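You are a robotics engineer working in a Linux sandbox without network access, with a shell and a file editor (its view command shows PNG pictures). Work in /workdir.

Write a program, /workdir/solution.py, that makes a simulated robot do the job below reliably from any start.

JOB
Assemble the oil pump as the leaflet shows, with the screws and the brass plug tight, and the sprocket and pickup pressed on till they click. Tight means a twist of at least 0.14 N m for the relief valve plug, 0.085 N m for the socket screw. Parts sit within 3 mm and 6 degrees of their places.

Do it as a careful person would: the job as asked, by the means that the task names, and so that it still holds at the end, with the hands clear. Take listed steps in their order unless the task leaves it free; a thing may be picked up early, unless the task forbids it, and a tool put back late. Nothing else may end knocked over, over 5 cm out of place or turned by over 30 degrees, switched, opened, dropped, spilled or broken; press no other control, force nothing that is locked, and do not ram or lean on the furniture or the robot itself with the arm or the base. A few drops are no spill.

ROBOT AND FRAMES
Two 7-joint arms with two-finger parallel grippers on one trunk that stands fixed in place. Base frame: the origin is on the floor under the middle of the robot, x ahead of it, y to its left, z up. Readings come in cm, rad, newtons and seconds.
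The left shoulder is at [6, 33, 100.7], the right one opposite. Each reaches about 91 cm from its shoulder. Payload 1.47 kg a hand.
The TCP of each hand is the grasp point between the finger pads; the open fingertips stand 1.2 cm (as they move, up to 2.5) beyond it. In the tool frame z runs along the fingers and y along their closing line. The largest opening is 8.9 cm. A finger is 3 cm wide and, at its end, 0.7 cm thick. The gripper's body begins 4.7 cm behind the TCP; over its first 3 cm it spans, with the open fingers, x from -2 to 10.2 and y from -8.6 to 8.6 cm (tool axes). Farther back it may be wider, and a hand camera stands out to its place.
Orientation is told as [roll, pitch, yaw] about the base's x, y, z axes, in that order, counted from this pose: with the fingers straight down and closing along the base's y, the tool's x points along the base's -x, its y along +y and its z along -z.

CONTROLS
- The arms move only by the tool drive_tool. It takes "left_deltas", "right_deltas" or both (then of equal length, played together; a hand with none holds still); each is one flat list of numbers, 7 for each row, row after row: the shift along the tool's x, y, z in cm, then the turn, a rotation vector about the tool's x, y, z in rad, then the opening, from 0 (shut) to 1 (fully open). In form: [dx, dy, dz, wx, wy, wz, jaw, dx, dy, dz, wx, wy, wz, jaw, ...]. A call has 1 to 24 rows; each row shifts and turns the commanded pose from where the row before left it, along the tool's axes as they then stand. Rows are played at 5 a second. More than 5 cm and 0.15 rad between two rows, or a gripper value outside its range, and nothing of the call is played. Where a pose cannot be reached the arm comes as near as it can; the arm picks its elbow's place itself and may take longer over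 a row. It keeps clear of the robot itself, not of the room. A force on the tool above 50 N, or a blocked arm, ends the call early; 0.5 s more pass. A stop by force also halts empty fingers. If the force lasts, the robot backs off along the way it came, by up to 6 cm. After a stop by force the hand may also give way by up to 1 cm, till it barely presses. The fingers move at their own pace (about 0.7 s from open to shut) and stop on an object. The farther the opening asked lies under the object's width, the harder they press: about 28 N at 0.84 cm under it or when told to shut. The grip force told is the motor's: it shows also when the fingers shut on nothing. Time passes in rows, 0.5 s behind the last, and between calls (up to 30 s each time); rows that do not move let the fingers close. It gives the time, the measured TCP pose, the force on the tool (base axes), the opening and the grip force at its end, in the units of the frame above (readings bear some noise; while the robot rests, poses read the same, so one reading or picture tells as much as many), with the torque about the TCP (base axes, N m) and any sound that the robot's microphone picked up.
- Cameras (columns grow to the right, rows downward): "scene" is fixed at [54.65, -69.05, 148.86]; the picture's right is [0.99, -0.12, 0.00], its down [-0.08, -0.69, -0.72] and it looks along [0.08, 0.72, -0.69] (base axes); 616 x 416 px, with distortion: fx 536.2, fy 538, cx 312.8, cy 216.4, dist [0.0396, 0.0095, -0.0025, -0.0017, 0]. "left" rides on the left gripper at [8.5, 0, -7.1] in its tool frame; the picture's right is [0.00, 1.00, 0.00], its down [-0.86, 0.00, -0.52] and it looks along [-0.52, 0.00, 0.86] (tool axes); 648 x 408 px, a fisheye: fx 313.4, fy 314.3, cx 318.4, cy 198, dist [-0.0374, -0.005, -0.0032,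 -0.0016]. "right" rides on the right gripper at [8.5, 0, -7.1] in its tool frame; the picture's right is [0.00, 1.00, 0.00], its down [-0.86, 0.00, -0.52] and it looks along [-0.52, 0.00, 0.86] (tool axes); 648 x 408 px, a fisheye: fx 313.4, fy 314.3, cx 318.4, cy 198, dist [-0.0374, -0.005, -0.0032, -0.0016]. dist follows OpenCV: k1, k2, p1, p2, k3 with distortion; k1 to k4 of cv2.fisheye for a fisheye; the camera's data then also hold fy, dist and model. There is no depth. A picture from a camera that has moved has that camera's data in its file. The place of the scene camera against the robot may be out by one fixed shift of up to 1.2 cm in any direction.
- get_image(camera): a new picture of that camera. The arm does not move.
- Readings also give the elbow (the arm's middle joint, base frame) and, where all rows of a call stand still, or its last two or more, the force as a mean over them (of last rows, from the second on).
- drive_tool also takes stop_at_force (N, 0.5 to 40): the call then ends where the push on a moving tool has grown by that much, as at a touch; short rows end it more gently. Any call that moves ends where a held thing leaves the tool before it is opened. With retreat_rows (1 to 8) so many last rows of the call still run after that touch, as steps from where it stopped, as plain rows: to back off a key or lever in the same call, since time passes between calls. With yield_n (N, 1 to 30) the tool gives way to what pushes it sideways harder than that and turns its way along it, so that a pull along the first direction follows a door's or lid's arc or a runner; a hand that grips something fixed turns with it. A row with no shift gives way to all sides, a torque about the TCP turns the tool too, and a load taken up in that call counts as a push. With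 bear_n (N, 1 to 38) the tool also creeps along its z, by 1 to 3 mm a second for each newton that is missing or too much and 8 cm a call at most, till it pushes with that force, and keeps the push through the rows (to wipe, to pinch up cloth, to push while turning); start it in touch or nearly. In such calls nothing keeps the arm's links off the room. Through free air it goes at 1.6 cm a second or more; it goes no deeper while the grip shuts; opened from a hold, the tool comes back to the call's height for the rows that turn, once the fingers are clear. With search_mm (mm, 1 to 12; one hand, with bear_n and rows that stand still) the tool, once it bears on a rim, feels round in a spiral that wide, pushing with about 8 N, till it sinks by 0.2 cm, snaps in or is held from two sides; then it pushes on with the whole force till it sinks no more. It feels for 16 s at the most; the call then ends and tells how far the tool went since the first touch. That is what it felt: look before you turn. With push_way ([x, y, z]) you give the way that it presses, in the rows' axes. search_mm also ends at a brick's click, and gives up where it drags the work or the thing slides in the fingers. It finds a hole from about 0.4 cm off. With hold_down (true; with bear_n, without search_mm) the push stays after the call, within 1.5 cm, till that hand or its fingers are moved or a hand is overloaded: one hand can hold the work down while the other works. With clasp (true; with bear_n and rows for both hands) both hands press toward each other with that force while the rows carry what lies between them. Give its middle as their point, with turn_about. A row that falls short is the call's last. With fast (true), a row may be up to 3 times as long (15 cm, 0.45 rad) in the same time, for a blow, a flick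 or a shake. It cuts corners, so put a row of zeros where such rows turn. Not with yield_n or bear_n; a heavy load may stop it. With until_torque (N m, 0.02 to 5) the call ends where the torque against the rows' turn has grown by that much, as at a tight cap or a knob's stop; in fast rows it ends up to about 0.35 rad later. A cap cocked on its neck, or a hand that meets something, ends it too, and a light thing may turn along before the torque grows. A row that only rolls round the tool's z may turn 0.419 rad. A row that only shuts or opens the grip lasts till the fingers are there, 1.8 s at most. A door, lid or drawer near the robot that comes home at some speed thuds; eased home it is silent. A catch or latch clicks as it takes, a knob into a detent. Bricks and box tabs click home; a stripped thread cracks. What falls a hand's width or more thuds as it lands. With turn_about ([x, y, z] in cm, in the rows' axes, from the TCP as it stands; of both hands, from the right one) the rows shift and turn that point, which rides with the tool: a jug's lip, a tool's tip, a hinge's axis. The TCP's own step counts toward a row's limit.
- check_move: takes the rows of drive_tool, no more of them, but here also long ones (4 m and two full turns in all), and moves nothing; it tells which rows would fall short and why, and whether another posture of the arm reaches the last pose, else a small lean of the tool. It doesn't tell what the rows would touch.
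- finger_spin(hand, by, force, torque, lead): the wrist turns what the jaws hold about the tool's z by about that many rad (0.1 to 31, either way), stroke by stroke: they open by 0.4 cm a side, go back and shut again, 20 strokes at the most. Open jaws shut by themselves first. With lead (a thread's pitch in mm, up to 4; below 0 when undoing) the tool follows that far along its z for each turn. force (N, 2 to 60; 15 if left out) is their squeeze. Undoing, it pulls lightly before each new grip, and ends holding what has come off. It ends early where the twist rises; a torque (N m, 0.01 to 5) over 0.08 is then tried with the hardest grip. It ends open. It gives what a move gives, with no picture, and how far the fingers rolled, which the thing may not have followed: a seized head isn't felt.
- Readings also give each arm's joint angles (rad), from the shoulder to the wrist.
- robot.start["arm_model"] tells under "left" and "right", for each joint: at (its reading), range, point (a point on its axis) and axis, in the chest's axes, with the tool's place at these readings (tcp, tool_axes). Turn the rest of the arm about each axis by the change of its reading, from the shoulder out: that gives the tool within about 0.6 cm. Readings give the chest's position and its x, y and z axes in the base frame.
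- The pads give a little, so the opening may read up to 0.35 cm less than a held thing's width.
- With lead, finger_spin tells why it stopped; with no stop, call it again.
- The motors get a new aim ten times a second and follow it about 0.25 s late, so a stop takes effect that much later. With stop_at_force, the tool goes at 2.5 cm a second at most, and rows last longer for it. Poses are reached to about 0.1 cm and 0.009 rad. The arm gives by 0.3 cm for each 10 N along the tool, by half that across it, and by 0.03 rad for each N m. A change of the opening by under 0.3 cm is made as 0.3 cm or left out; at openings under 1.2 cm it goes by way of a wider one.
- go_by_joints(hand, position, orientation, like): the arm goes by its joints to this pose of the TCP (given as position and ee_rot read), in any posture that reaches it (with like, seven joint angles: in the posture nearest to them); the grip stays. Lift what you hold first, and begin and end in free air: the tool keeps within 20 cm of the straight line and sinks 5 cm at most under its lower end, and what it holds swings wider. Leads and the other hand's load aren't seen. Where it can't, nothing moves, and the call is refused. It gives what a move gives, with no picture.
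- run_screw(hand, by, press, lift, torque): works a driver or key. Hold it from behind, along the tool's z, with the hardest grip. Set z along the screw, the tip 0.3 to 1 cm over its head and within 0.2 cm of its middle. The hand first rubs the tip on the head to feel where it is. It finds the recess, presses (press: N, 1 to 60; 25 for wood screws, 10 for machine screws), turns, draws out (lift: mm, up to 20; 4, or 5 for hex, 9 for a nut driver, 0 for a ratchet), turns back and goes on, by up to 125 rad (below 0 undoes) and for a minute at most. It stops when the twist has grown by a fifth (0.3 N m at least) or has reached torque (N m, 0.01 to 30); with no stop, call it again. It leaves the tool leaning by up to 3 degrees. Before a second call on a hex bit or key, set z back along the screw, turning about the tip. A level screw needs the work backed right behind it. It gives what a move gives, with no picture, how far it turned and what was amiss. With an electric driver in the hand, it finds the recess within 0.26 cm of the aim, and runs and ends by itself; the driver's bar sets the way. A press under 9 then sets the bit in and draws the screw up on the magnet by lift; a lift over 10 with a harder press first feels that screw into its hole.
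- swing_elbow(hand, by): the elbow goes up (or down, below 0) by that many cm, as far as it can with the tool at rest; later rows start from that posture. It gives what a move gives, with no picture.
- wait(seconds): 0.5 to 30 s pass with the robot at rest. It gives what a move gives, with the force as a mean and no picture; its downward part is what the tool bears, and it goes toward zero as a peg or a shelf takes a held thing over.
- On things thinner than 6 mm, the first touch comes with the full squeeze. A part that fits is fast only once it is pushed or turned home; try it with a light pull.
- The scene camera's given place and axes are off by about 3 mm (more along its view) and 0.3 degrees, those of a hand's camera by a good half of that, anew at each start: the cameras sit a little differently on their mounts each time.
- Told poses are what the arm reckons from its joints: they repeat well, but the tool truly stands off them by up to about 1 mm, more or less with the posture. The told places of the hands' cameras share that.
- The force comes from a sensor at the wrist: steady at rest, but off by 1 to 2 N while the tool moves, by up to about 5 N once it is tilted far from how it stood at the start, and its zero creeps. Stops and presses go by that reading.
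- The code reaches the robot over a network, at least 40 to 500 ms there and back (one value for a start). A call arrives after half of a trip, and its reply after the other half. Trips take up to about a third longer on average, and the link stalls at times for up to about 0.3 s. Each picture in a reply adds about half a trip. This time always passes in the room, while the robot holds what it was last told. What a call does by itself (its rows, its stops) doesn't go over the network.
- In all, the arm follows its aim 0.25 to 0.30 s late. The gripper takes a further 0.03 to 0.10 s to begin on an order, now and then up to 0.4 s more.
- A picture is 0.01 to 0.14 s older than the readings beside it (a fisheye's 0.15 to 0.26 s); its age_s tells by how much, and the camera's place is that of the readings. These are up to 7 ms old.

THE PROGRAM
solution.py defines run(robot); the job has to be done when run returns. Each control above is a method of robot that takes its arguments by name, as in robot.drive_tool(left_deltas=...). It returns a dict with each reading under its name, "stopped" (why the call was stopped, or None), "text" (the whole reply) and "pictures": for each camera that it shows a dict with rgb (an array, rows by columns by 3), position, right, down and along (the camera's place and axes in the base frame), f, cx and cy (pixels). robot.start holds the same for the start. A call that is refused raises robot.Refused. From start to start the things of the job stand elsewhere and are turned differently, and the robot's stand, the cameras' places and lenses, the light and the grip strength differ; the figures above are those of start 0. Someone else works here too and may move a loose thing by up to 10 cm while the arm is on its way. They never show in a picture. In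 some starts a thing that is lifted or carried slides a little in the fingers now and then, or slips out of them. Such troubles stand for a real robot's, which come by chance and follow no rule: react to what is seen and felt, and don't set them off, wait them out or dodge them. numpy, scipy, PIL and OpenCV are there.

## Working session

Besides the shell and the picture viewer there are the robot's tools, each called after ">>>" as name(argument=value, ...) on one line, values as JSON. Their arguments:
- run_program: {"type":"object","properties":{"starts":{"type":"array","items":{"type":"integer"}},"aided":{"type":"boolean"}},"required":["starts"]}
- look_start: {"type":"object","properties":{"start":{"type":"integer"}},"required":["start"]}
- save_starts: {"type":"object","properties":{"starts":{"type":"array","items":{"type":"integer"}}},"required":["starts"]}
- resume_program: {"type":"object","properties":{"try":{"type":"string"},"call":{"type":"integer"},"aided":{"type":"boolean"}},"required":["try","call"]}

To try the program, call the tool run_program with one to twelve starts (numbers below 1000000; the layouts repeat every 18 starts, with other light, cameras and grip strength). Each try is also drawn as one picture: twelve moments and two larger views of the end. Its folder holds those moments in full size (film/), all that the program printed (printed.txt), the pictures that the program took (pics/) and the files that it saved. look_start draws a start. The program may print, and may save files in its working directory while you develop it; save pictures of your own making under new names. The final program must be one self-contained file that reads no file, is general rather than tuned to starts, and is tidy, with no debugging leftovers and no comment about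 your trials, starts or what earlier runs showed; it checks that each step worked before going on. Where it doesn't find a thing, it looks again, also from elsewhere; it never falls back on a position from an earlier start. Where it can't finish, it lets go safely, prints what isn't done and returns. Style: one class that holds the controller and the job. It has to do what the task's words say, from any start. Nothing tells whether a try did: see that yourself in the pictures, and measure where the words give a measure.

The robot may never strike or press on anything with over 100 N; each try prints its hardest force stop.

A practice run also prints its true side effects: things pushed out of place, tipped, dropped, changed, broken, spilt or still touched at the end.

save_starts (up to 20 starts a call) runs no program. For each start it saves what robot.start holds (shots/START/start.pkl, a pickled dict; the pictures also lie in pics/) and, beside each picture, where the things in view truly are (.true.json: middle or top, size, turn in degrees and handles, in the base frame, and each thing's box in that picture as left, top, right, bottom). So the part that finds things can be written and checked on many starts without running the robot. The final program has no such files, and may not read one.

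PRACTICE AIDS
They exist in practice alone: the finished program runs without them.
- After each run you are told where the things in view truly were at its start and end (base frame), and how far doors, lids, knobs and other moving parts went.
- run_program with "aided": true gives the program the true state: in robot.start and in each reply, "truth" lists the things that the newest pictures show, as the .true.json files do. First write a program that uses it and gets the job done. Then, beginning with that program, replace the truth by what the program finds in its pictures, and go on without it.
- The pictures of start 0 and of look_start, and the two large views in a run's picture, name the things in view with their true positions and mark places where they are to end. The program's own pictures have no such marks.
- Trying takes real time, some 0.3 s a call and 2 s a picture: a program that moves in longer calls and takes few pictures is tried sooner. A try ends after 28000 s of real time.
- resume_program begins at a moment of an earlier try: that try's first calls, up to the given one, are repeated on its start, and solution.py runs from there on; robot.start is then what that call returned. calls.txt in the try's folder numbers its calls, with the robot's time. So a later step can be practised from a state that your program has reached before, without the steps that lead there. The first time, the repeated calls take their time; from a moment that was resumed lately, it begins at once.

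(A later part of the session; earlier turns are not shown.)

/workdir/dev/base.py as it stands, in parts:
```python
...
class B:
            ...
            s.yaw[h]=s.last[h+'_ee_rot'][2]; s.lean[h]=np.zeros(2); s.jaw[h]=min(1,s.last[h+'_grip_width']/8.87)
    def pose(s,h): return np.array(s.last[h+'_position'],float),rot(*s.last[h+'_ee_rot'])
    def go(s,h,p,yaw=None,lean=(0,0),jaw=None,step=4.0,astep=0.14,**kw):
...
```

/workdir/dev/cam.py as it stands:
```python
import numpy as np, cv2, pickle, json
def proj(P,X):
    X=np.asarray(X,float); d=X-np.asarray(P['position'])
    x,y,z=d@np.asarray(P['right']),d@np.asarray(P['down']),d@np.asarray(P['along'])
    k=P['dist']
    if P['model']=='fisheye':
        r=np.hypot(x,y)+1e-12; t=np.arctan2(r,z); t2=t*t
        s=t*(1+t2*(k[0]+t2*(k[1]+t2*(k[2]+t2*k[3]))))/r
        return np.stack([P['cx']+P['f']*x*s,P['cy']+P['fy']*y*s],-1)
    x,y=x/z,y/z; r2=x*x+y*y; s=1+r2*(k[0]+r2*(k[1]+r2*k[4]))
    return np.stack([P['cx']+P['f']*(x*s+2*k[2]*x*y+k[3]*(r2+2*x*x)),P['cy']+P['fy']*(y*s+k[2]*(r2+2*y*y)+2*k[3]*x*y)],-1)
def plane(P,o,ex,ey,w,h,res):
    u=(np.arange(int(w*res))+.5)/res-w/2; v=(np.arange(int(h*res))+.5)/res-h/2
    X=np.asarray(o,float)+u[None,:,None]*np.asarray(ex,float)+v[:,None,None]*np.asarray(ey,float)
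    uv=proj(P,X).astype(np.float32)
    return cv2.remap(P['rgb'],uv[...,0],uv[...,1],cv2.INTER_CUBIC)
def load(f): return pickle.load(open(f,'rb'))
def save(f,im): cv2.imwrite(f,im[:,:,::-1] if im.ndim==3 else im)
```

```bash
cd /workdir; head -62 runs/004_start10/printed.txt | sed 's/None //; s/  */ /g' | cut -c1-200; python3 - <<'E'
import pickle
for s in range(18):
    d=pickle.load(open(f'shots/{s}/start.pkl','rb')); P=d['pictures']['left']
    print(s,d['left_joint angles'],d['right_joint angles'],P['cx'],P['fy'],P['dist'][0],d['left_ee_rot'][2],d['right_ee_rot'][2])
E
```

```text
go right [ 60. -10. 95.] 0 st 54.5 err [ 0. 0.01 -0.03] [-0.002 0.002 -0.002] [0.2, -0.1, -0.3] t 2.2 [1.075, 0.572, -0.89, 1.529, 0.457, 1.262, -3.018]
go right [64.6 -1.1 85. ] 0 st 59.8 err [0.02 0.07 0.09] [ 0. -0.004 0.005] [0.6, 0.0, 0.1] t 3.6 [0.922, 0.935, -0.723, 1.173, 0.599, 1.234, -2.927]
row [0, 0, 0, 0, 0, 0] [64.57, -1.03, 85.09] [0.002, -0.005, 0.005] 8.89 4.4
row [0, 0, 0, 0, 0, 0] [64.57, -1.03, 85.09] [0.002, -0.005, 0.005] 8.89 5.2
row [0, 0, 0, 0, 0, 0] [64.57, -1.04, 85.09] [0.002, -0.005, 0.005] 8.89 6.0
row [0.03, 0, 0, 0, 0, 0] [64.57, -1.04, 85.09] [0.002, -0.005, 0.005] 8.89 6.9
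row [0.03, 0, 0, 0, 0, 0] [64.57, -1.04, 85.09] [0.002, -0.005, 0.005] 8.89 7.7
row [0.03, 0, 0, 0, 0, 0] [64.5, -1.09, 85.09] [0.002, -0.005, 0.005] 8.89 8.5
row [0.03, 0, 0, 0, 0, 0] [64.49, -1.09, 85.07] [0.002, -0.005, 0.005] 8.89 9.3
row [0.03, 0, 0, 0, 0, 0] [64.45, -0.98, 85.07] [0.002, -0.005, 0.005] 8.89 10.1
row [0.03, 0, 0, 0, 0, 0] [64.46, -0.99, 85.06] [0.002, -0.005, 0.005] 8.89 11.0
row [0.03, 0, 0, 0, 0, 0] [64.37, -1.01, 85.09] [0.002, -0.005, 0.005] 8.89 11.8
row [0.03, 0, 0, 0, 0, 0] [64.37, -1.02, 85.07] [0.002, -0.005, 0.005] 8.89 12.6
row [-0.03, 0, 0, 0, 0, 0] [64.36, -1.02, 85.07] [0.002, -0.005, 0.005] 8.89 13.4
row [-0.03, 0, 0, 0, 0, 0] [64.37, -1.02, 85.08] [0.002, -0.005, 0.005] 8.89 14.2
row [-0.03, 0, 0, 0, 0, 0] [64.44, -0.99, 85.07] [0.002, -0.004, 0.005] 8.89 15.1
row [-0.03, 0, 0, 0, 0, 0] [64.45, -0.97, 85.09] [0.002, -0.005, 0.005] 8.89 15.9
row [-0.03, 0, 0, 0, 0, 0] [64.45, -0.97, 85.09] [0.002, -0.005, 0.005] 8.89 16.7
row [-0.03, 0, 0, 0, 0, 0] [64.45, -0.97, 85.09] [0.002, -0.005, 0.005] 8.89 17.5
row [-0.03, 0, 0, 0, 0, 0] [64.58, -1.06, 85.06] [0.002, -0.005, 0.005] 8.89 18.3
row [-0.03, 0, 0, 0, 0, 0] [64.59, -1.06, 85.08] [0.002, -0.005, 0.005] 8.89 19.1
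row [0, 0.03, 0, 0, 0, 0] [64.59, -1.06, 85.08] [0.002, -0.005, 0.005] 8.89 20.0
row [0, 0.03, 0, 0, 0, 0] [64.56, -0.95, 85.09] [0.002, -0.005, 0.005] 8.89 20.8
row [0, 0.03, 0, 0, 0, 0] [64.56, -0.96, 85.08] [0.002, -0.005, 0.005] 8.89 21.6
row [0, 0.03, 0, 0, 0, 0] [64.56, -0.96, 85.09] [0.002, -0.005, 0.005] 8.89 22.4
row [0, 0, 0, 0, 0.002, 0] [64.56, -0.96, 85.08] [0.002, -0.005, 0.005] 8.89 23.2
row [0, 0, 0, 0, 0.002, 0] [64.65, -0.9, 85.1] [-0.002, 0.004, 0.005] 8.89 24.1
row [0, 0, 0, 0, 0.002, 0] [64.65, -0.91, 85.1] [-0.002, 0.004, 0.005] 8.89 24.9
row [0, 0, 0, 0, 0.002, 0] [64.65, -0.91, 85.1] [-0.002, 0.004, 0.005] 8.89 25.7
go right [64.6 -1.1 85. ] 0 st 59.8 err [-0.08 0.04 -0.02] [ 0. 0.003 -0.004] [0.0, 0.1, 0.0] t 26.5 [0.916, 0.937, -0.717, 1.169, 0.595, 1.241, -2.916]
go right [64.6 -1.1 85. ] 0 st 59.8 err [-0.05 -0.06 0.02] [ 0.002 -0.005 0.005] [-0.1, 0.0, 0.0] t 27.3 [0.923, 0.929, -0.719, 1.189, 0.595, 1.223, -2.93]
go right [64.6 -1.1 85. ] 0 st 59.8 err [0.07 0.05 0. ] [-0.002 0.003 -0.004] [-0.2, 0.0, -0.1] t 28.2 [0.911, 0.942, -0.716, 1.159, 0.595, 1.246, -2.915]
go right [64.6 -1.1 85. ] 0 st 59.8 err [0. 0.04 0.08] [ 0. 0.003 -0.004] [-0.2, 0.1, 0.1] t 29.0 [0.913, 0.937, -0.716, 1.164, 0.593, 1.243, -2.916]
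go right [64.6 -1.1 85. ] 0 st 59.8 err [ 0.01 -0.01 -0.07] [ 0.002 -0.005 0.006] [-0.1, -0.1, -0.1] t 29.8 [0.92, 0.932, -0.716, 1.183, 0.593, 1.223, -2.929]
go right [64.6 -1.1 84. ] 0 st 59.7 err [-0.03 -0.04 0.04] [ 0. 0.001 -0.004] [-0.1, -0.1, 0.2] t 30.6 [0.915, 0.944, -0.707, 1.183, 0.597, 1.216, -2.92]
go right [64.6 -1.1 84. ] -60 st 59.7 err [ 0.04 -0.02 -0.06] [ 0.003 -0.001 0. ] [0.1, -0.1, 0.0] t 34.1 [0.988, 1.012, -0.871, 1.171, 0.749, 1.269, -1.937]
go right [64.6 -1.1 84. ] -120 st 59.7 err [ 0.04 -0.05 -0.04] [ 0. 0.004 -0.008] [0.0, 0.0, -0.1] t 37.6 [1.03, 1.07, -0.988, 1.155, 0.859, 1.325, -0.92]
go right [64.6 -1.1 84. ] -180 st 59.7 err [-0.03 0. 0.04] [-0.002 -0.002 0. ] [0.0, -0.1, -0.2] t 41.1 [1.079, 1.134, -1.119, 1.155, 0.977, 1.377, 0.084]
go right [64.6 -1.1 84. ] -240 st 59.7 err [ 0. 0.02 -0.14] [-0.001 -0.003 -0.001] [-0.1, -0.1, -0.2] t 44.5 [1.098, 1.182, -1.197, 1.152, 1.058, 1.415, 1.11]
go right [64.6 -1.1 84. ] -300 st 59.7 err [ 0.01 -0.03 0.08] [-0.001 -0.002 -0.005] [0.0, -0.2, -0.3] t 48.1 [1.115, 1.239, -1.297, 1.14, 1.154, 1.475, 2.142]
go right [64.6 -1.1 84. ] -180 st 49.3 err [-0.02 0.03 0.02] [-0.002 0.002 0.001] [0.6, -0.1, 0.3] t 53.9 [1.517, 1.14, -1.225, 1.723, 1.203, 0.675, -0.075]
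go right [64.6 -1.1 84. ] -90 st 54.4 err [-0.02 -0.01 -0.05] [-0.003 -0.002 0.001] [-1.1, -0.3, -1.2] t 59.2 [0.927, 0.874, -0.82, 1.473, 1.253, 1.176, -1.848]
SKIP right [64.6 -1.1 84. ] 66.53269937640832
go right [ 70. -10. 90.] -180 st 50.3 err [0.05 0.01 0. ] [-0.002 0.002 -0.001] [0.6, -0.2, 0.3] t 65.7 [1.339, 1.04, -1.281, 1.677, 1.173, 0.756, -0.244]
go right [77. -9.8 79. ] -180 st 56.5 err [-0.03 0.1 -0.05] [0.006 0.002 0.002] [0.7, -0.3, 0.2] t 67.2 [1.04, 1.292, -1.087, 1.333, 1.283, 0.681, -0.222]
go right [73. -9.8 78. ] -180 st 52.8 err [ 0.01 -0.04 0.03] [-0.002 -0.003 0.001] [0.9, -0.9, 0.1] t 69.5 [1.169, 1.241, -1.082, 1.532, 1.349, 0.611, -0.304]
go right [ 73. -15. 92.] -180 st 51.7 err [-0.09 0.06 -0.09] [-0.002 -0. 0.003] [0.6, -0.2, -0.1] t 72.2 [1.211, 1.004, -1.269, 1.621, 1.161, 0.785, -0.328]
go right [ 72. -26. 89.] -180 st 51.6 err [0.05 0.08 0.04] [-0. -0.002 -0.002] [0.3, -0.3, 0.2] t 74.2 [1.011, 0.976, -1.246, 1.623, 1.134, 0.958, -0.494]
go right [ 74. -26. 88.] -90 st 61.9 err [ 0.01 -0.15 0. ] [ 0.003 -0. -0.005] [-0.1, 0.0, -0.2] t 79.6 [0.527, 1.056, -0.93, 0.967, 0.787, 1.421, -1.77]
go right [ 74. -26. 88.] 0 st 61.9 err [0.03 0.12 0.15] [-0.009 -0. 0.005] [-0.1, 0.6, 0.0] t 83.9 [0.134, 0.873, -0.051, 0.998, 0.033, 1.272, -3.054]
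go right [ 62. -23. 86.] 0 st 50.3 err [ 0. -0.01 -0.03] [ 0.005 -0.002 0. ] [-0.1, 0.1, -0.3] t 86.7 [0.199, 0.436, -0.028, 1.778, 0.021, 0.923, -2.979]
go right [ 62. -23. 86.] -90 st 50.3 err [ 0.05 -0.05 -0.06] [-0.002 0. -0.001] [0.0, 0.1, -0.4] t 91.0 [0.424, 0.457, -0.286, 1.77, 0.154, 0.937, -1.494]
go right [ 62. -23. 86.] -180 st 50.3 err [0.01 0. 0.07] [ 0.004 0.003 -0.004] [0.0, 0.0, 0.2] t 95.3 [0.672, 0.513, -0.583, 1.758, 0.337, 0.976, -0.042]
go right [ 56. -23. 86.] 0 st 44.5 err [-0.01 0. 0.01] [-0.002 -0.007 -0. ] [0.1, 0.0, 0.1] t 101.8 [0.298, 0.258, -0.105, 2.044, 0.031, 0.836, -2.965]
go right [ 56. -23. 79.] 0 st 43.5 err [-0.1 -0.06 -0.02] [-0.005 0.003 -0.002] [-0.2, 0.0, -0.3] t 102.9 [0.281, 0.394, -0.084, 2.08, 0.045, 0.674, -2.972]
go right [ 52. -21. 79.] 0 st 34.0 err [ 0.03 -0.03 0.02] [0.007 0.002 0.006] [0.1, -0.1, 0.0] t 105.4 [0.414, 0.229, -0.154, 2.447, -0.124, 0.218, -2.759]
go right [ 56. -35. 90.] 0 st 44.7 err [0. 0.05 0.04] [-0.003 0. 0. ] [-0.2, 0.0, -0.3] t 109.1 [-0.654, 0.213, 0.649, 2.028, -0.162, 0.948, -3.063]
go right [ 66. -40. 90.] 0 st 54.6 err [-0.1 -0.01 0.14] [-0.003 0. 0. ] [0.0, -0.3, -0.3] t 111.0 [-0.546, 0.569, 0.557, 1.541, -0.325, 1.124, -3.061]
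row [0, 0, 0, 0, 0, 0] [65.89, -40.0, 90.13] [-0.003, 0.0, 0.0] 8.89 112.5
row [0, 0, 0, 0, 0, 0] [65.92, -40.09, 90.13] [-0.003, 0.0, 0.0] 6.67 115.5
row [0, 0, 0, 0, 0, 0] [65.92, -40.09, 90.13] [-0.003, 0.0, 0.0] 4.41 118.6
row [0, 0, 0, 0, 0, 0] [65.92, -40.09, 90.13] [-0.003, 0.0, 0.0] 2.18 121.5
0 [0.686, -0.281, -0.25, 2.059, -0.07, 1.354, -2.683] [1.381, -0.578, -0.778, 2.049, -0.393, 1.529, -2.435] 318.4 314.3 -0.0374 -0.002 -0.001
1 [0.696, -0.222, -0.236, 2.091, -0.054, 1.269, -2.66] [1.393, -0.565, -0.798, 2.077, -0.396, 1.489, -2.428] 318.4 314.3 -0.0374 -0.002 0.0
2 [-0.614, 0.14, -0.058, 1.803, 0.009, 1.197, 2.468] [1.395, -0.553, -0.857, 2.22, -0.422, 1.328, -2.416] 318.4 314.3 -0.0374 0.0 0.0
3 [1.0, -0.178, -0.476, 1.986, -0.084, 1.316, -2.588] [1.429, -0.342, -1.218, 2.065, -0.34, 1.22, -2.789] 318.4 314.3 -0.0374 0.002 0.0
4 [1.068, -0.435, -0.398, 2.066, -0.164, 1.484, -2.421] [1.447, -0.473, -0.829, 1.991, -0.344, 1.487, -2.436] 318.4 314.3 -0.0374 0.002 0.0
5 [0.681, -0.284, -0.258, 2.173, -0.075, 1.241, -2.686] [1.435, -0.435, -0.869, 2.131, -0.34, 1.318, -2.44] 318.4 314.3 -0.0374 0.0 0.002
6 [0.693, -0.241, -0.234, 1.99, -0.058, 1.386, -2.667] [-1.529, -0.527, 1.246, 1.97, 0.506, 1.381, 2.709] 318.4 314.3 -0.0374 -0.003 0.0
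7 [0.696, -0.251, -0.244, 2.053, -0.063, 1.333, -2.669] [1.435, -0.506, -0.84, 2.072, -0.374, 1.435, -2.424] 318.4 314.3 -0.0374 -0.002 0.0
8 [0.473, -0.11, 0.033, 2.005, 0.003, 1.246, -2.635] [1.443, -0.478, -0.831, 2.004, -0.349, 1.48, -2.435] 318.4 314.3 -0.0374 -0.002 -0.002
9 [1.07, -0.454, -0.4, 2.073, -0.171, 1.491, -2.421] [1.358, -0.635, -0.763, 2.091, -0.422, 1.545, -2.426] 318.4 314.3 -0.0374 -0.002 0.0
10 [-0.372, 0.15, -0.321, 1.812, 0.051, 1.187, 2.435] [1.258, -0.492, -0.986, 2.175, -0.424, 1.283, -2.681] 318.4 314.3 -0.0374 0.0 -0.002
11 [0.693, -0.237, -0.243, 2.107, -0.059, 1.265, -2.667] [1.412, -0.527, -0.803, 2.026, -0.374, 1.504, -2.431] 318.4 314.3 -0.0374 0.0 -0.002
12 [0.714, -0.127, -0.202, 2.014, -0.026, 1.251, -2.62] [1.749, -0.572, -1.517, 1.901, -0.592, 1.321, -2.737] 318.4 314.3 -0.0374 -0.002 -0.002
13 [0.728, -0.187, -0.243, 2.021, -0.049, 1.304, -2.639] [1.41, -0.557, -0.827, 2.124, -0.405, 1.426, -2.416] 318.4 314.3 -0.0374 0.0 0.0
14 [-0.86, -0.267, 0.159, 1.99, 0.042, 1.415, 2.428] [1.342, -0.644, -0.766, 2.133, -0.431, 1.511, -2.426] 318.4 314.3 -0.0374 0.0 -0.002
15 [1.881, -0.483, -1.374, 2.011, -0.497, 1.274, -2.452] [1.552, -0.806, -0.885, 2.007, -0.599, 1.693, -2.375] 318.4 314.3 -0.0374 -0.002 0.0
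16 [0.681, -0.295, -0.251, 2.058, -0.073, 1.37, -2.688] [-1.436, 0.515, 1.744, 1.925, -0.518, 1.346, -2.681] 318.4 314.3 -0.0374 -0.002 -0.002
17 [0.688, -0.283, -0.257, 2.115, -0.073, 1.3, -2.681] [1.408, -0.52, -0.845, 2.152, -0.391, 1.368, -2.424] 318.4 314.3 -0.0374 0.0 -0.002
```

```bash
cd /workdir; cat > dev/mont.py <<'E'
import sys; sys.path.insert(0,'/workdir/dev')
from cam import *
def mont(ims,cols,f='/workdir/dev/v.png',sc=1):
    ims=list(ims)
    H=max(i.shape[0] for i in ims);W=max(i.shape[1] for i in ims)
    ims=[np.pad(i,((0,H-i.shape[0]),(0,W-i.shape[1]),(0,0))) for i in ims]
    while len(ims)%cols: ims.append(ims[0]*0)
    m=np.vstack([np.hstack(ims[i:i+cols]) for i in range(0,len(ims),cols)])
    save(f,cv2.resize(m,None,fx=sc,fy=sc,interpolation=cv2.INTER_CUBIC))
def crop(P,X,r,sc=4,gam=1):
    u,v=proj(P,X); im=cv2.getRectSubPix(P['rgb'],(2*r,2*r),(float(u),float(v)))
    im=cv2.resize(im,None,fx=sc,fy=sc,interpolation=cv2.INTER_CUBIC)
    return (255*(im/255.)**gam).astype(np.uint8)
E
python3 - <<'E'
import sys; sys.path.insert(0,'dev')
from mont import *
L=lambda k:load(f'runs/004_start10/{k}.pkl')
mont([L(k)['rgb'] for k in ['h0','h3','ht0','r3','r4','q0']],2,sc=1.2)
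E
```

```text
(no output)
```

View /workdir/dev/v.png

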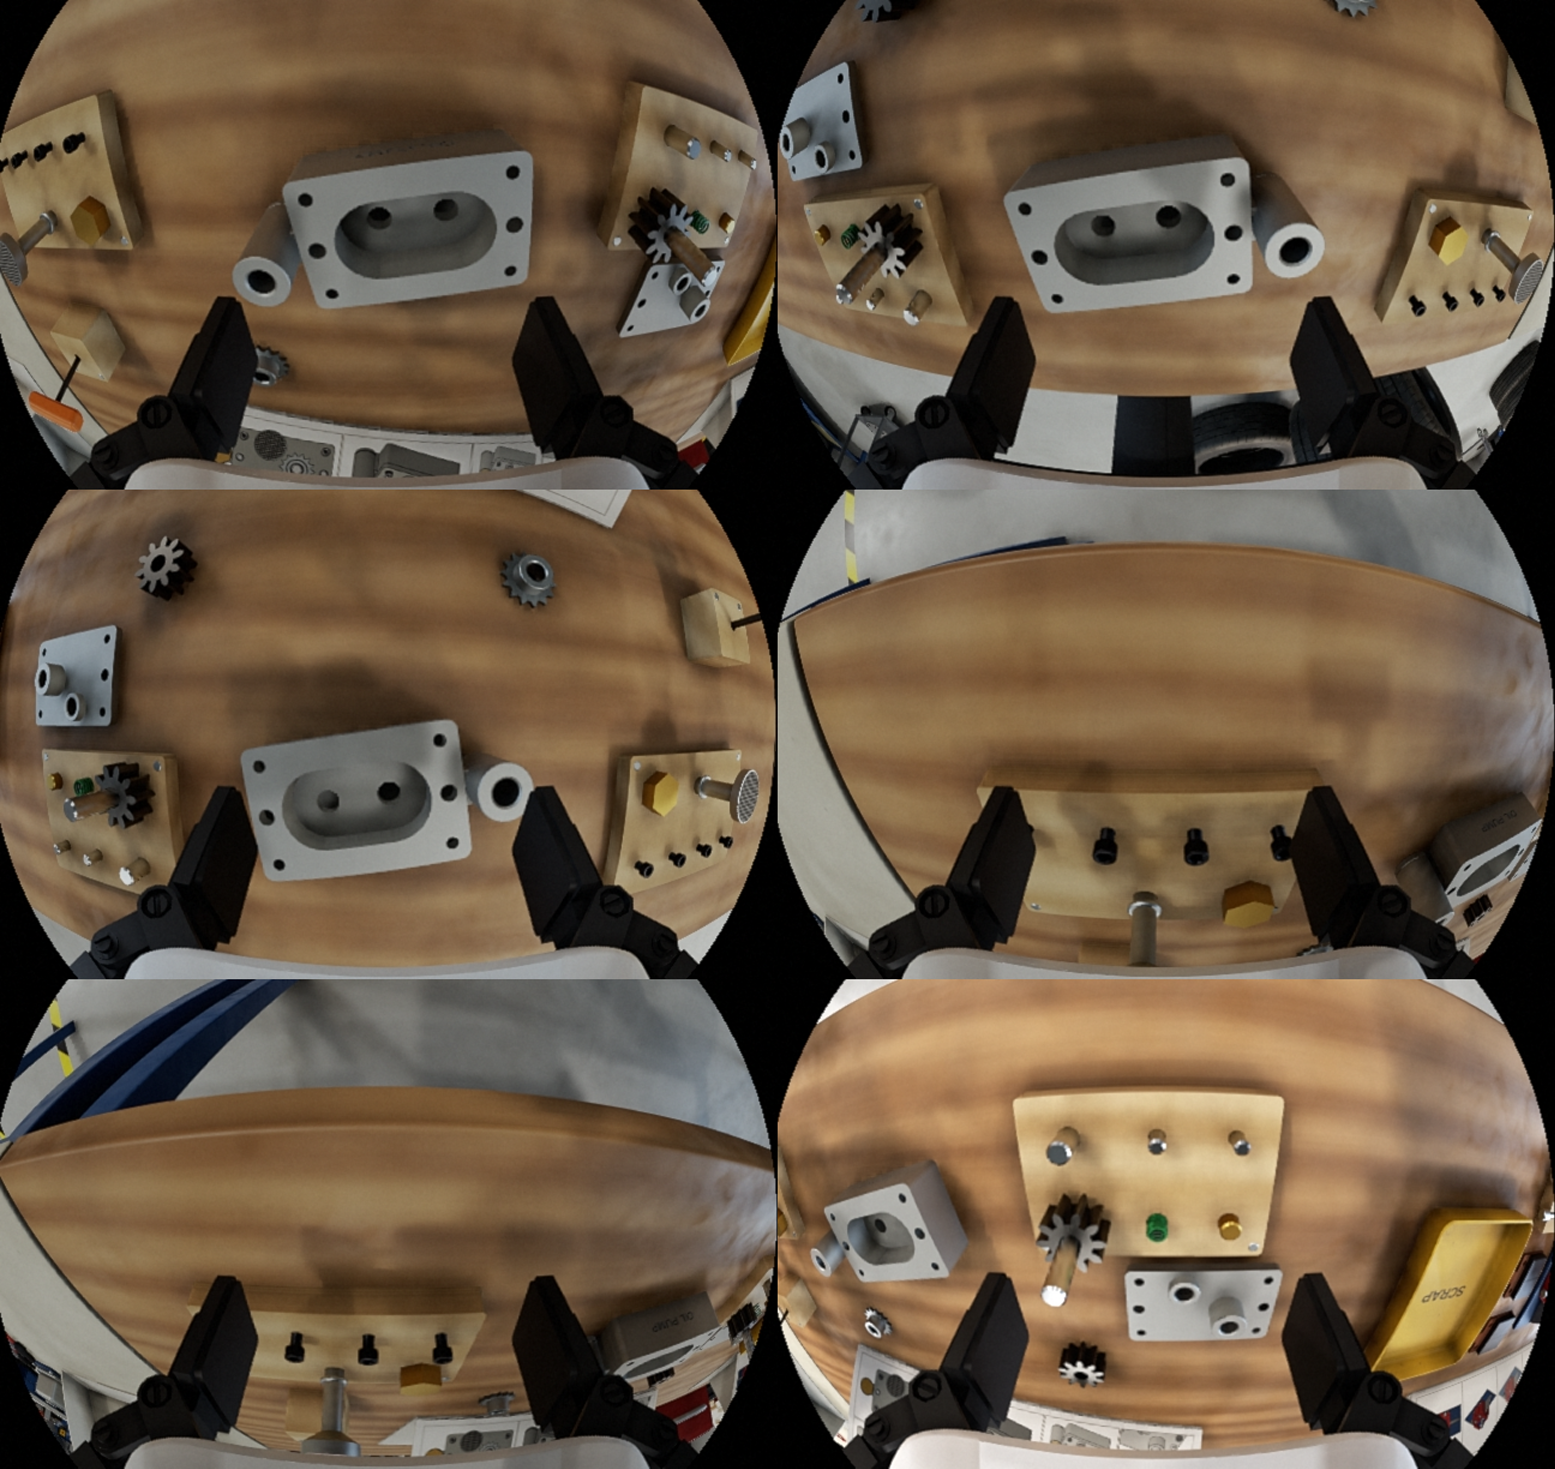

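```bash
cd /workdir; cat > dev/fit.py <<'E'
import sys; sys.path.insert(0,'/workdir/dev')
from mont import *
from scipy.optimize import least_squares
from scipy.ndimage import map_coordinates, gaussian_filter
from scipy.spatial.transform import Rotation as Rot
np.set_printoptions(precision=3,suppress=True,linewidth=160)
def ray(P,u,v):
    x,y=(u-P['cx'])/P['f'],(v-P['cy'])/P['fy']; r=np.hypot(x,y); t=r;k=P['dist']
    for _ in range(20): t2=t*t; t=r/(1+t2*(k[0]+t2*(k[1]+t2*(k[2]+t2*k[3]))))
    return np.asarray(P['position']),(P['right']*x/r+P['down']*y/r)*np.sin(t)+P['along']*np.cos(t)
def tri(obs):
    A=np.zeros((3,3));b=np.zeros(3)
    for o in obs:
        c,d=ray(*o);M=np.eye(3)-np.outer(d,d);A+=M;b+=M@c
    return np.linalg.solve(A,b)
def onz(P,u,v,z):
    c,d=ray(P,u,v); return c+d*(z-c[2])/d[2]
def corr(P,e):
    C=np.stack([P['right'],P['down'],P['along']],1); C2=C@Rot.from_rotvec(e[3:6]).as_matrix()
    Q=dict(P); Q['position']=P['position']+C@e[:3]; Q['right'],Q['down'],Q['along']=C2.T; return Q
def circle(c,r,z,n=24,a0=0,a1=2*np.pi):
    a=a0+(np.arange(n)+.5)/n*(a1-a0); N=np.stack([np.cos(a),np.sin(a),0*a],1)
    return np.array([c[0],c[1],z])+r*N, N
def line(a,b,z,n=12):
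    a,b=np.array([*a,z]),np.array([*b,z]); t=(np.arange(n)+.5)/n; d=(b-a)/np.linalg.norm(b-a)
    return a+t[:,None]*(b-a), np.tile([d[1],-d[0],0],(n,1))
def place(X,N,pose):
    c,s=np.cos(pose[3]),np.sin(pose[3]); R=np.array([[c,-s,0],[s,c,0],[0,0,1]])
    return X@R.T+pose[:3], N@R.T
def edges(P,X,N,pol,w):
    if 'g' not in P: P['g']=gaussian_filter(P['rgb'].astype(float).mean(2),0.6)
    T=np.cross([0,0,1.],N); u=proj(P,X); t=proj(P,X+.01*T)-u; n=np.stack([t[:,1],-t[:,0]],1); n/=np.linalg.norm(n,axis=1)[:,None]
    n*=np.sign(((proj(P,X+.01*N)-u)*n).sum(1))[:,None]
    s=np.arange(-w,w+.01,.25); q=u[:,None]+s[None,:,None]*n[:,None]
    f=lambda q:map_coordinates(P['g'],[q[...,1],q[...,0]],order=3,mode='nearest')
    g=(f(q+.5*n[:,None])-f(q-.5*n[:,None])); g=np.where(pol[:,None]==0,abs(g),g*pol[:,None])
    k=np.clip(g.argmax(1),1,len(s)-2); i=np.arange(len(X)); a,b,c=g[i,k-1],g[i,k],g[i,k+1]
    off=s[k]+.25*np.clip(.5*(a-c)/np.minimum(a-2*b+c,-1e-6),-1,1)
    return u+off[:,None]*n,n,(b>4)&(k>1)&(k<len(s)-2)
def solve(views,model,x0,ws=(5,3,2,1.5),prior=None):
    # model(x,i)->(X,N,pol,cam correction)
    x=np.array(x0,float)
    for w in ws:
        M=[]
        for i,P in enumerate(views):
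            X,N,pol,e=model(x,i); Q=corr(P,e); M.append(edges(Q,X,N,pol,w)); P['g']=Q['g']
        def res(x):
            o=[]
            for i,P in enumerate(views):
                X,N,pol,e=model(x,i); q,n,ok=M[i]; o.append((((proj(corr(P,e),X)-q)*n).sum(1))[ok])
            if prior: o.append(prior(x))
            return np.concatenate(o)
        r=least_squares(res,x,loss='cauchy',f_scale=w/5); x=r.x
    print('median resid',np.median(abs(r.fun)),len(r.fun))
    return x
E
cat > dev/f1.py <<'E'
from fit import *
L=lambda k:load(f'/workdir/runs/004_start10/{k}.pkl')
a,b=L('h0'),L('h3')
A=[(513,173),(512,225),(510,271),(306,202),(316,250),(332,293),(262,281),(379,215),(445,210)]
Bb=[(1057,298),(1040,257),(1024,209),(1233,279),(1234,232),(1227,180),(1296,250),(1168,215),(1103,225)]
for p,q in zip(A,Bb): print(tri([(a,p[0]/1.2,p[1]/1.2),(b,q[0]/1.2-648,q[1]/1.2)]))
V=[L(k) for k in ['h0','h1','h2','h3','h4','h5','ht0','ht1']]
names='sx sy dx rs rd zt hl hw pc pr tx tz tr tR fc fz fr fr2'.split()
g0=[4.3,2.5,4.3,.33,.42,3.6,5.2,3.4,1.5,1.95,6.5,5.4,.62,1.3,1.5,1.4,.62,.62]
def geo(g):
    sx,sy,dx,rs,rd,zt,hl,hw,pc,pr,tx,tz,tr,tR,fc,fz,fr,fr2=g; E=[]
    for u in(-1,1):
        for v in(-1,1): E.append((*circle((u*sx,v*sy),rs,zt,16),1))
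        E.append((*circle((u*dx,0),rd,zt,16),1))
        E.append((*circle((u*pc,0),pr,zt,20,-u*np.pi/2,-u*np.pi/2+np.pi),1))
        E.append((*line((u*hl,-u*2.6),(u*hl,u*2.6),zt),-1))
        E.append((*line((u*4.4,u*hw),(-u*4.4,u*hw),zt),-1))
    E.append((*circle((fc,0),fr,fz,16),1));E.append((*circle((-fc,0),fr2,fz,16),1))
    E.append((*circle((tx,0),tr,tz,24),1)); E.append((*circle((tx,0),tR,tz,24),-1))
    return np.vstack([e[0] for e in E]),np.vstack([e[1] for e in E]),np.concatenate([np.full(len(e[0]),e[2]) for e in E])
def model(x,i):
    X,N,pol=geo(x[10:]); X,N=place(X,N,np.array([x[0],x[1],74,x[3]])); return X,N,pol,x[4:10]
if __name__=='__main__':
    x=solve(V,model,[64.4,.2,74,np.radians(-81)]+[0]*6+g0,ws=(7,5,3,2,1.5),prior=lambda x:np.array([x[2]-74]))
    print(x[:4],np.degrees(x[3]),x[4:10]); print(dict(zip(names,x[10:].round(3).tolist())))
    np.save('/workdir/dev/x1.npy',x)
    def m2(y,i):
        z=x.copy(); X,N,pol=geo(x[10:]); X,N=place(X,N,y); return X,N,pol,x[4:10]
    for v in V: print(solve([v],m2,[x[0],x[1],74,x[3]],ws=(3,1.5)))
E
cd dev; python3 f1.py
```

```text
[61.292  4.054 77.364]
[63.721  4.448 77.345]
[66.187  4.795 77.352]
[62.624 -4.382 77.414]
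[65.043 -4.194 77.267]
[67.453 -3.666 77.306]
[65.382 -6.328 79.183]
[64.567 -1.409 74.862]
[64.148  1.764 75.129]
median resid 0.1621345804658254 2053
[64.348  0.316 74.    -1.42 ] -81.38671737569905 [-0.136 -0.343 -1.089 -0.001  0.001 -0.001]
{'sx': 4.709, 'sy': 2.738, 'dx': 4.821, 'rs': 0.322, 'rd': 0.433, 'zt': 2.723, 'hl': 5.705, 'hw': 3.735, 'pc': 1.771, 'pr': 2.134, 'tx': 7.229, 'tz': 4.81, 'tr': 0.677, 'tR': 1.411, 'fc': 1.772, 'fz': 0.319, 'fr': 0.653, 'fr2': 0.656}
median resid 0.13505729339971156 264
[64.344  0.321 73.991 -1.421]
median resid 0.13828201041374236 261
[64.363  0.314 73.974 -1.421]
median resid 0.14847692681489746 262
[64.346  0.31  74.019 -1.42 ]
median resid 0.1291141212610632 260
[64.362  0.319 74.001 -1.42 ]
median resid 0.13000772118996592 252
[64.355  0.312 74.028 -1.42 ]
median resid 0.12170011718690837 258
[64.361  0.32  73.983 -1.421]
median resid 0.11138333002404843 250
[64.355  0.307 74.033 -1.42 ]
median resid 0.13598381509006766 252
[64.341  0.315 73.987 -1.42 ]
```

```bash
cd /workdir/dev; cat > f2.py <<'E'
from f1 import *
g=np.array(g0); g[[2,5,8,10,14,15]]=[4.4,3.4,1.6,6.6,1.6,1.2]
x=solve(V,model,[64.35,.31,74,-1.42]+[0]*6+list(g),ws=(5,3,2,1.5),prior=lambda x:np.array([x[2]-74,(x[10]-4.3)*1e3,(x[12]-4.4)*1e3]))
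print(x[:4],np.degrees(x[3]),x[4:10]); print(dict(zip(names,x[10:].round(3).tolist())))
e=x[4:10]; np.save('e10.npy',e)
def top(k,c,w,res=60,h=None,gam=1): 
    P=corr(L(k),e) if k[0]!='q' else L(k)
    return (255*(plane(P,c,[0,-1,0],[-1,0,0],w,h or w,res)/255.)**gam).astype(np.uint8)
ims=[top('sp0',[77,-9.8,75.6],5,80),top('sp1',[77,-9.8,75.6],5,80),top('sp1',[77,-9.8,74.4],5,80),top('ht0',[78.1,12.8,76.2],5,80),
 top('q0',[64,14.5,81.7],5,80,gam=1.5),top('q0',[64,14.5,77.9],5,80),top('h0',[64,14.5,81.7],5,80),top('h3',[64,14.5,81.7],5,80),
 crop(L('r3'),[58.9,-21.7,76.3],25,8,.5),crop(L('r4'),[58.9,-21.7,76.3],25,8,.5),crop(L('r0'),[58.9,-21.7,76.3],25,8,.5),crop(L('r3'),[63.9,-18.7,76],40,5,.7),
 crop(L('k0'),[75.6,-26.4,80],100,2),crop(L('k1'),[75.6,-26.4,80],100,2),crop(L('k2'),[75.6,-26.4,80],100,2),crop(L('q0'),[61.5,21,76.5],66,3)]
mont(ims,4)
E
python3 f2.py
```

```text
[61.292  4.054 77.364]
[63.721  4.448 77.345]
[66.187  4.795 77.352]
[62.624 -4.382 77.414]
[65.043 -4.194 77.267]
[67.453 -3.666 77.306]
[65.382 -6.328 79.183]
[64.567 -1.409 74.862]
[64.148  1.764 75.129]
median resid 0.17181360579360763 2053
[64.374  0.19  74.    -1.421] -81.41156376147438 [-0.124  0.003 -0.081 -0.001  0.001 -0.001]
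{'sx': 4.3, 'sy': 2.5, 'dx': 4.4, 'rs': 0.294, 'rd': 0.395, 'zt': 3.348, 'hl': 5.209, 'hw': 3.412, 'pc': 1.619, 'pr': 1.947, 'tx': 6.601, 'tz': 5.25, 'tr': 0.619, 'tR': 1.288, 'fc': 1.617, 'fz': 1.151, 'fr': 0.597, 'fr2': 0.598}
```

View /workdir/dev/v.png

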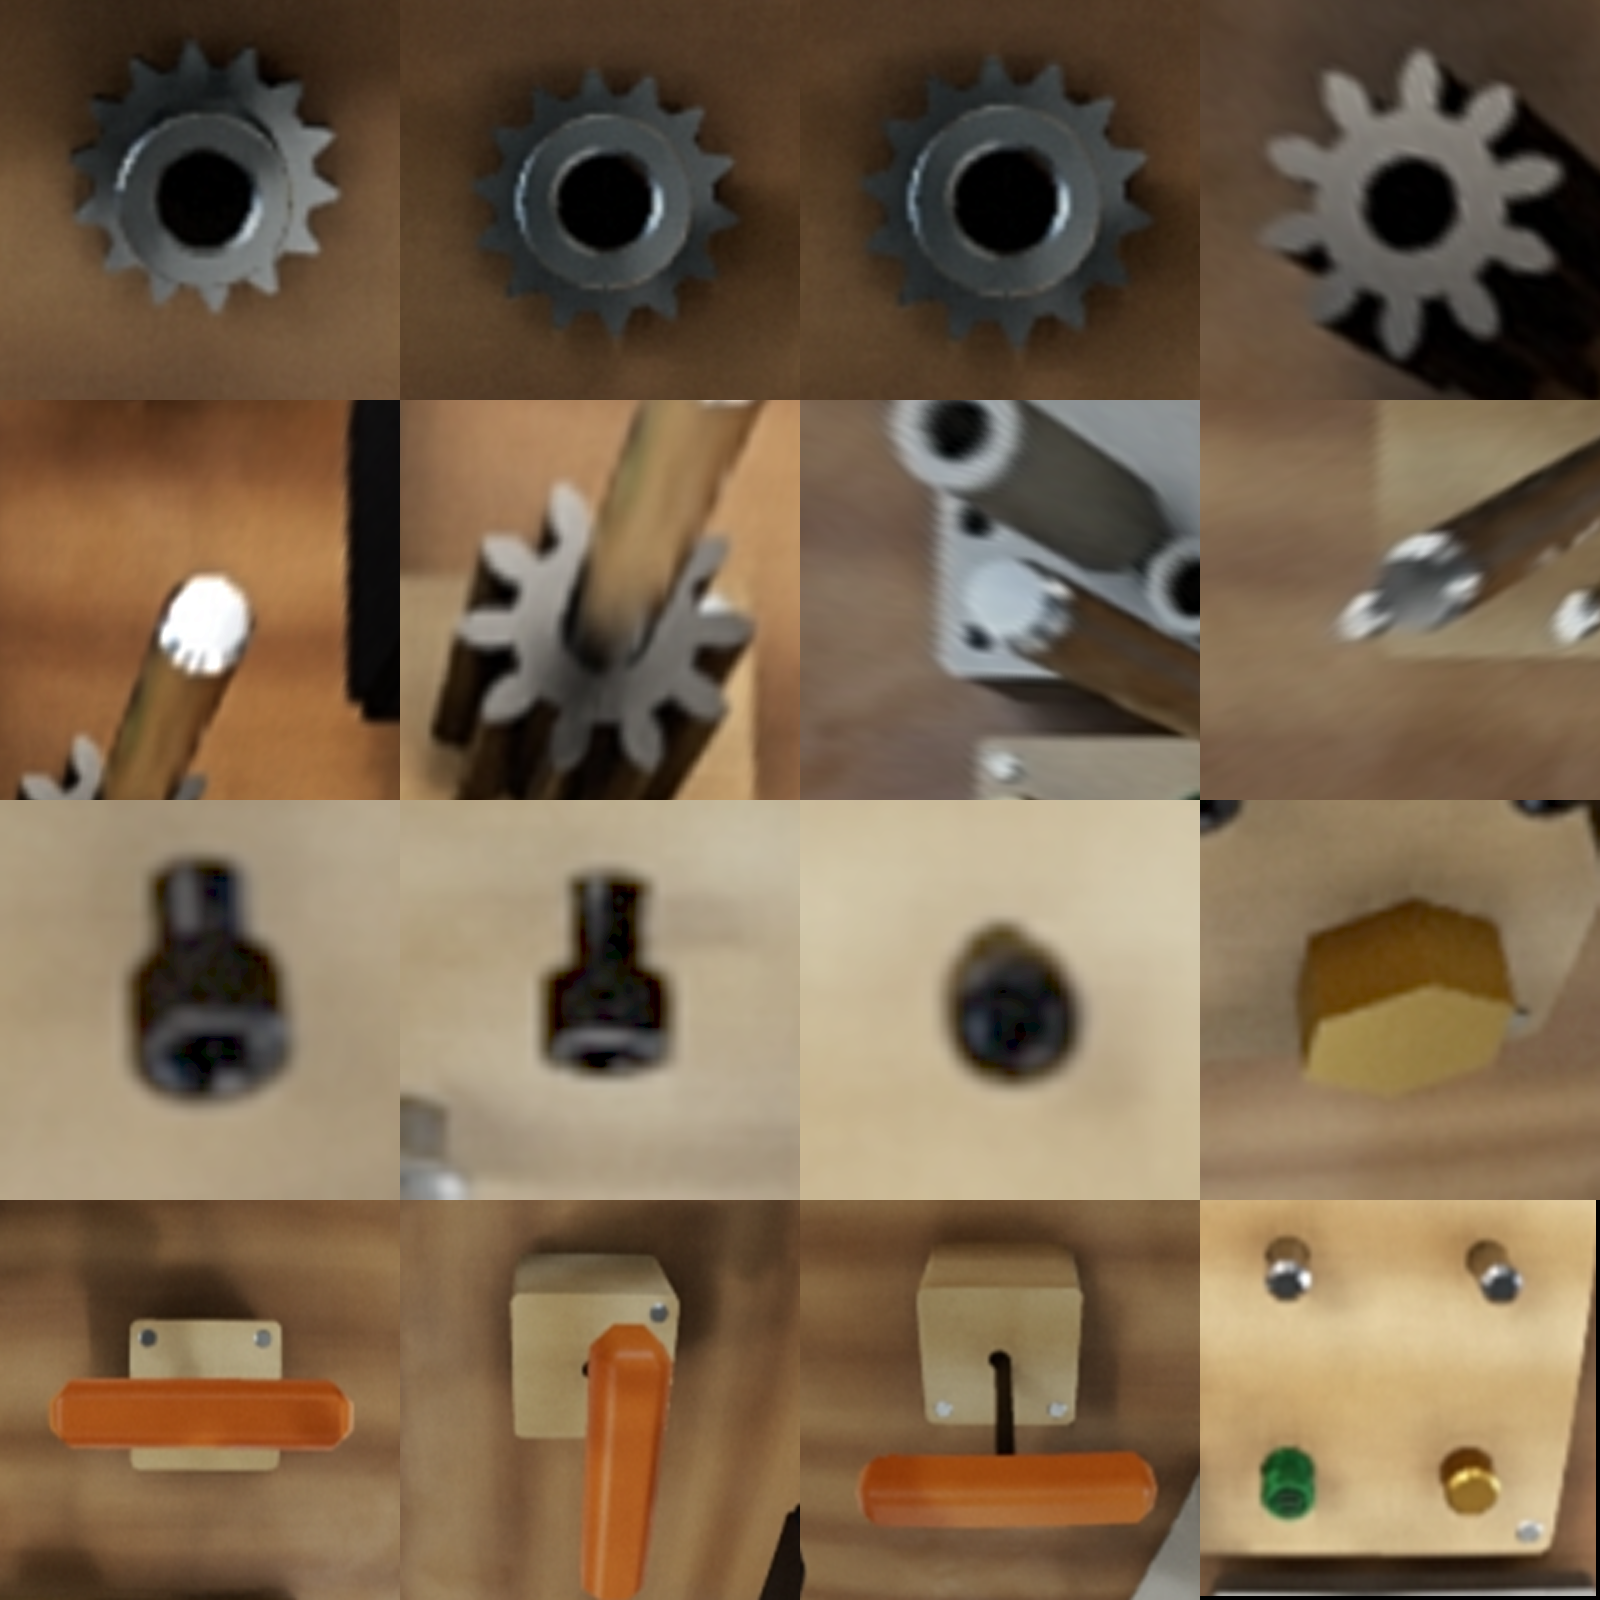

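```bash
cd /workdir/dev; cat >> fit.py <<'E'
def grid(P,c,w,h,res=50,gam=1):
    im=(255*(plane(P,c,[0,-1,0],[-1,0,0],w,h,res)/255.)**gam).astype(np.uint8).copy()
    for y in range(int(c[1]-w),int(c[1]+w)):
        for x in range(int(c[0]-h),int(c[0]+h)):
            u,v=int(round((w/2-(y-c[1]))*res-.5)),int(round((h/2-(x-c[0]))*res-.5))
            cv2.circle(im,(u,v),2 if x%5 or y%5 else 4,(255,0,255),-1)
    return im
def cat(E): return np.vstack([e[0] for e in E]),np.vstack([e[1] for e in E]),np.concatenate([np.full(len(e[0]),e[2]) for e in E])
def rect(a,b,z,pol,m=.6,n=16): return [(*line((u*a,-u*(b-m)),(u*a,u*(b-m)),z,n),pol) for u in(-1,1)]+[(*line((u*(a-m),u*b),(-u*(a-m),u*b),z,n),pol) for u in(-1,1)]
def draw(P,X,sc=3,box=None):
    im=cv2.resize(P['rgb'],None,fx=sc,fy=sc,interpolation=cv2.INTER_CUBIC); q=(proj(P,X)+.5)*sc-.5
    for u,v in q: cv2.circle(im,(int(round(u)),int(round(v))),1,(0,255,255),-1)
    lo=np.maximum(q.min(0)-20,0).astype(int);hi=(q.max(0)+20).astype(int)
    return im[lo[1]:hi[1],lo[0]:hi[0]]
E
cat > f3.py <<'E'
from fit import *
e=np.load('e10.npy')
L=lambda k:corr(load(f'/workdir/runs/004_start10/{k}.pkl'),e)
mont([grid(L('r0'),[61.5,-23.5,75.5],18,12,40),grid(L('r2'),[61.5,-23.5,75.5],18,12,40),grid(L('h0'),[61.5,19,75.5],18,12,40),grid(L('h3'),[61.5,19,75.5],18,12,40),grid(load('/workdir/runs/004_start10/q0.pkl'),[71.5,22.1,74.7],18,12,40),
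np.hstack([cv2.resize(L(k)['rgb'][200:,220:420],None,fx=1.8,fy=1.8) for k in('f25','f0')])],2)
print('edge',onz(L('r3'),324,45,74),onz(L('r4'),324,92,74),onz(L('r4'),324,122,74))
E
python3 f3.py
```

```text
edge [ 48.006 -22.963  74.   ] [ 46.796 -20.929  74.   ] [ 48.018 -20.908  74.   ]
```

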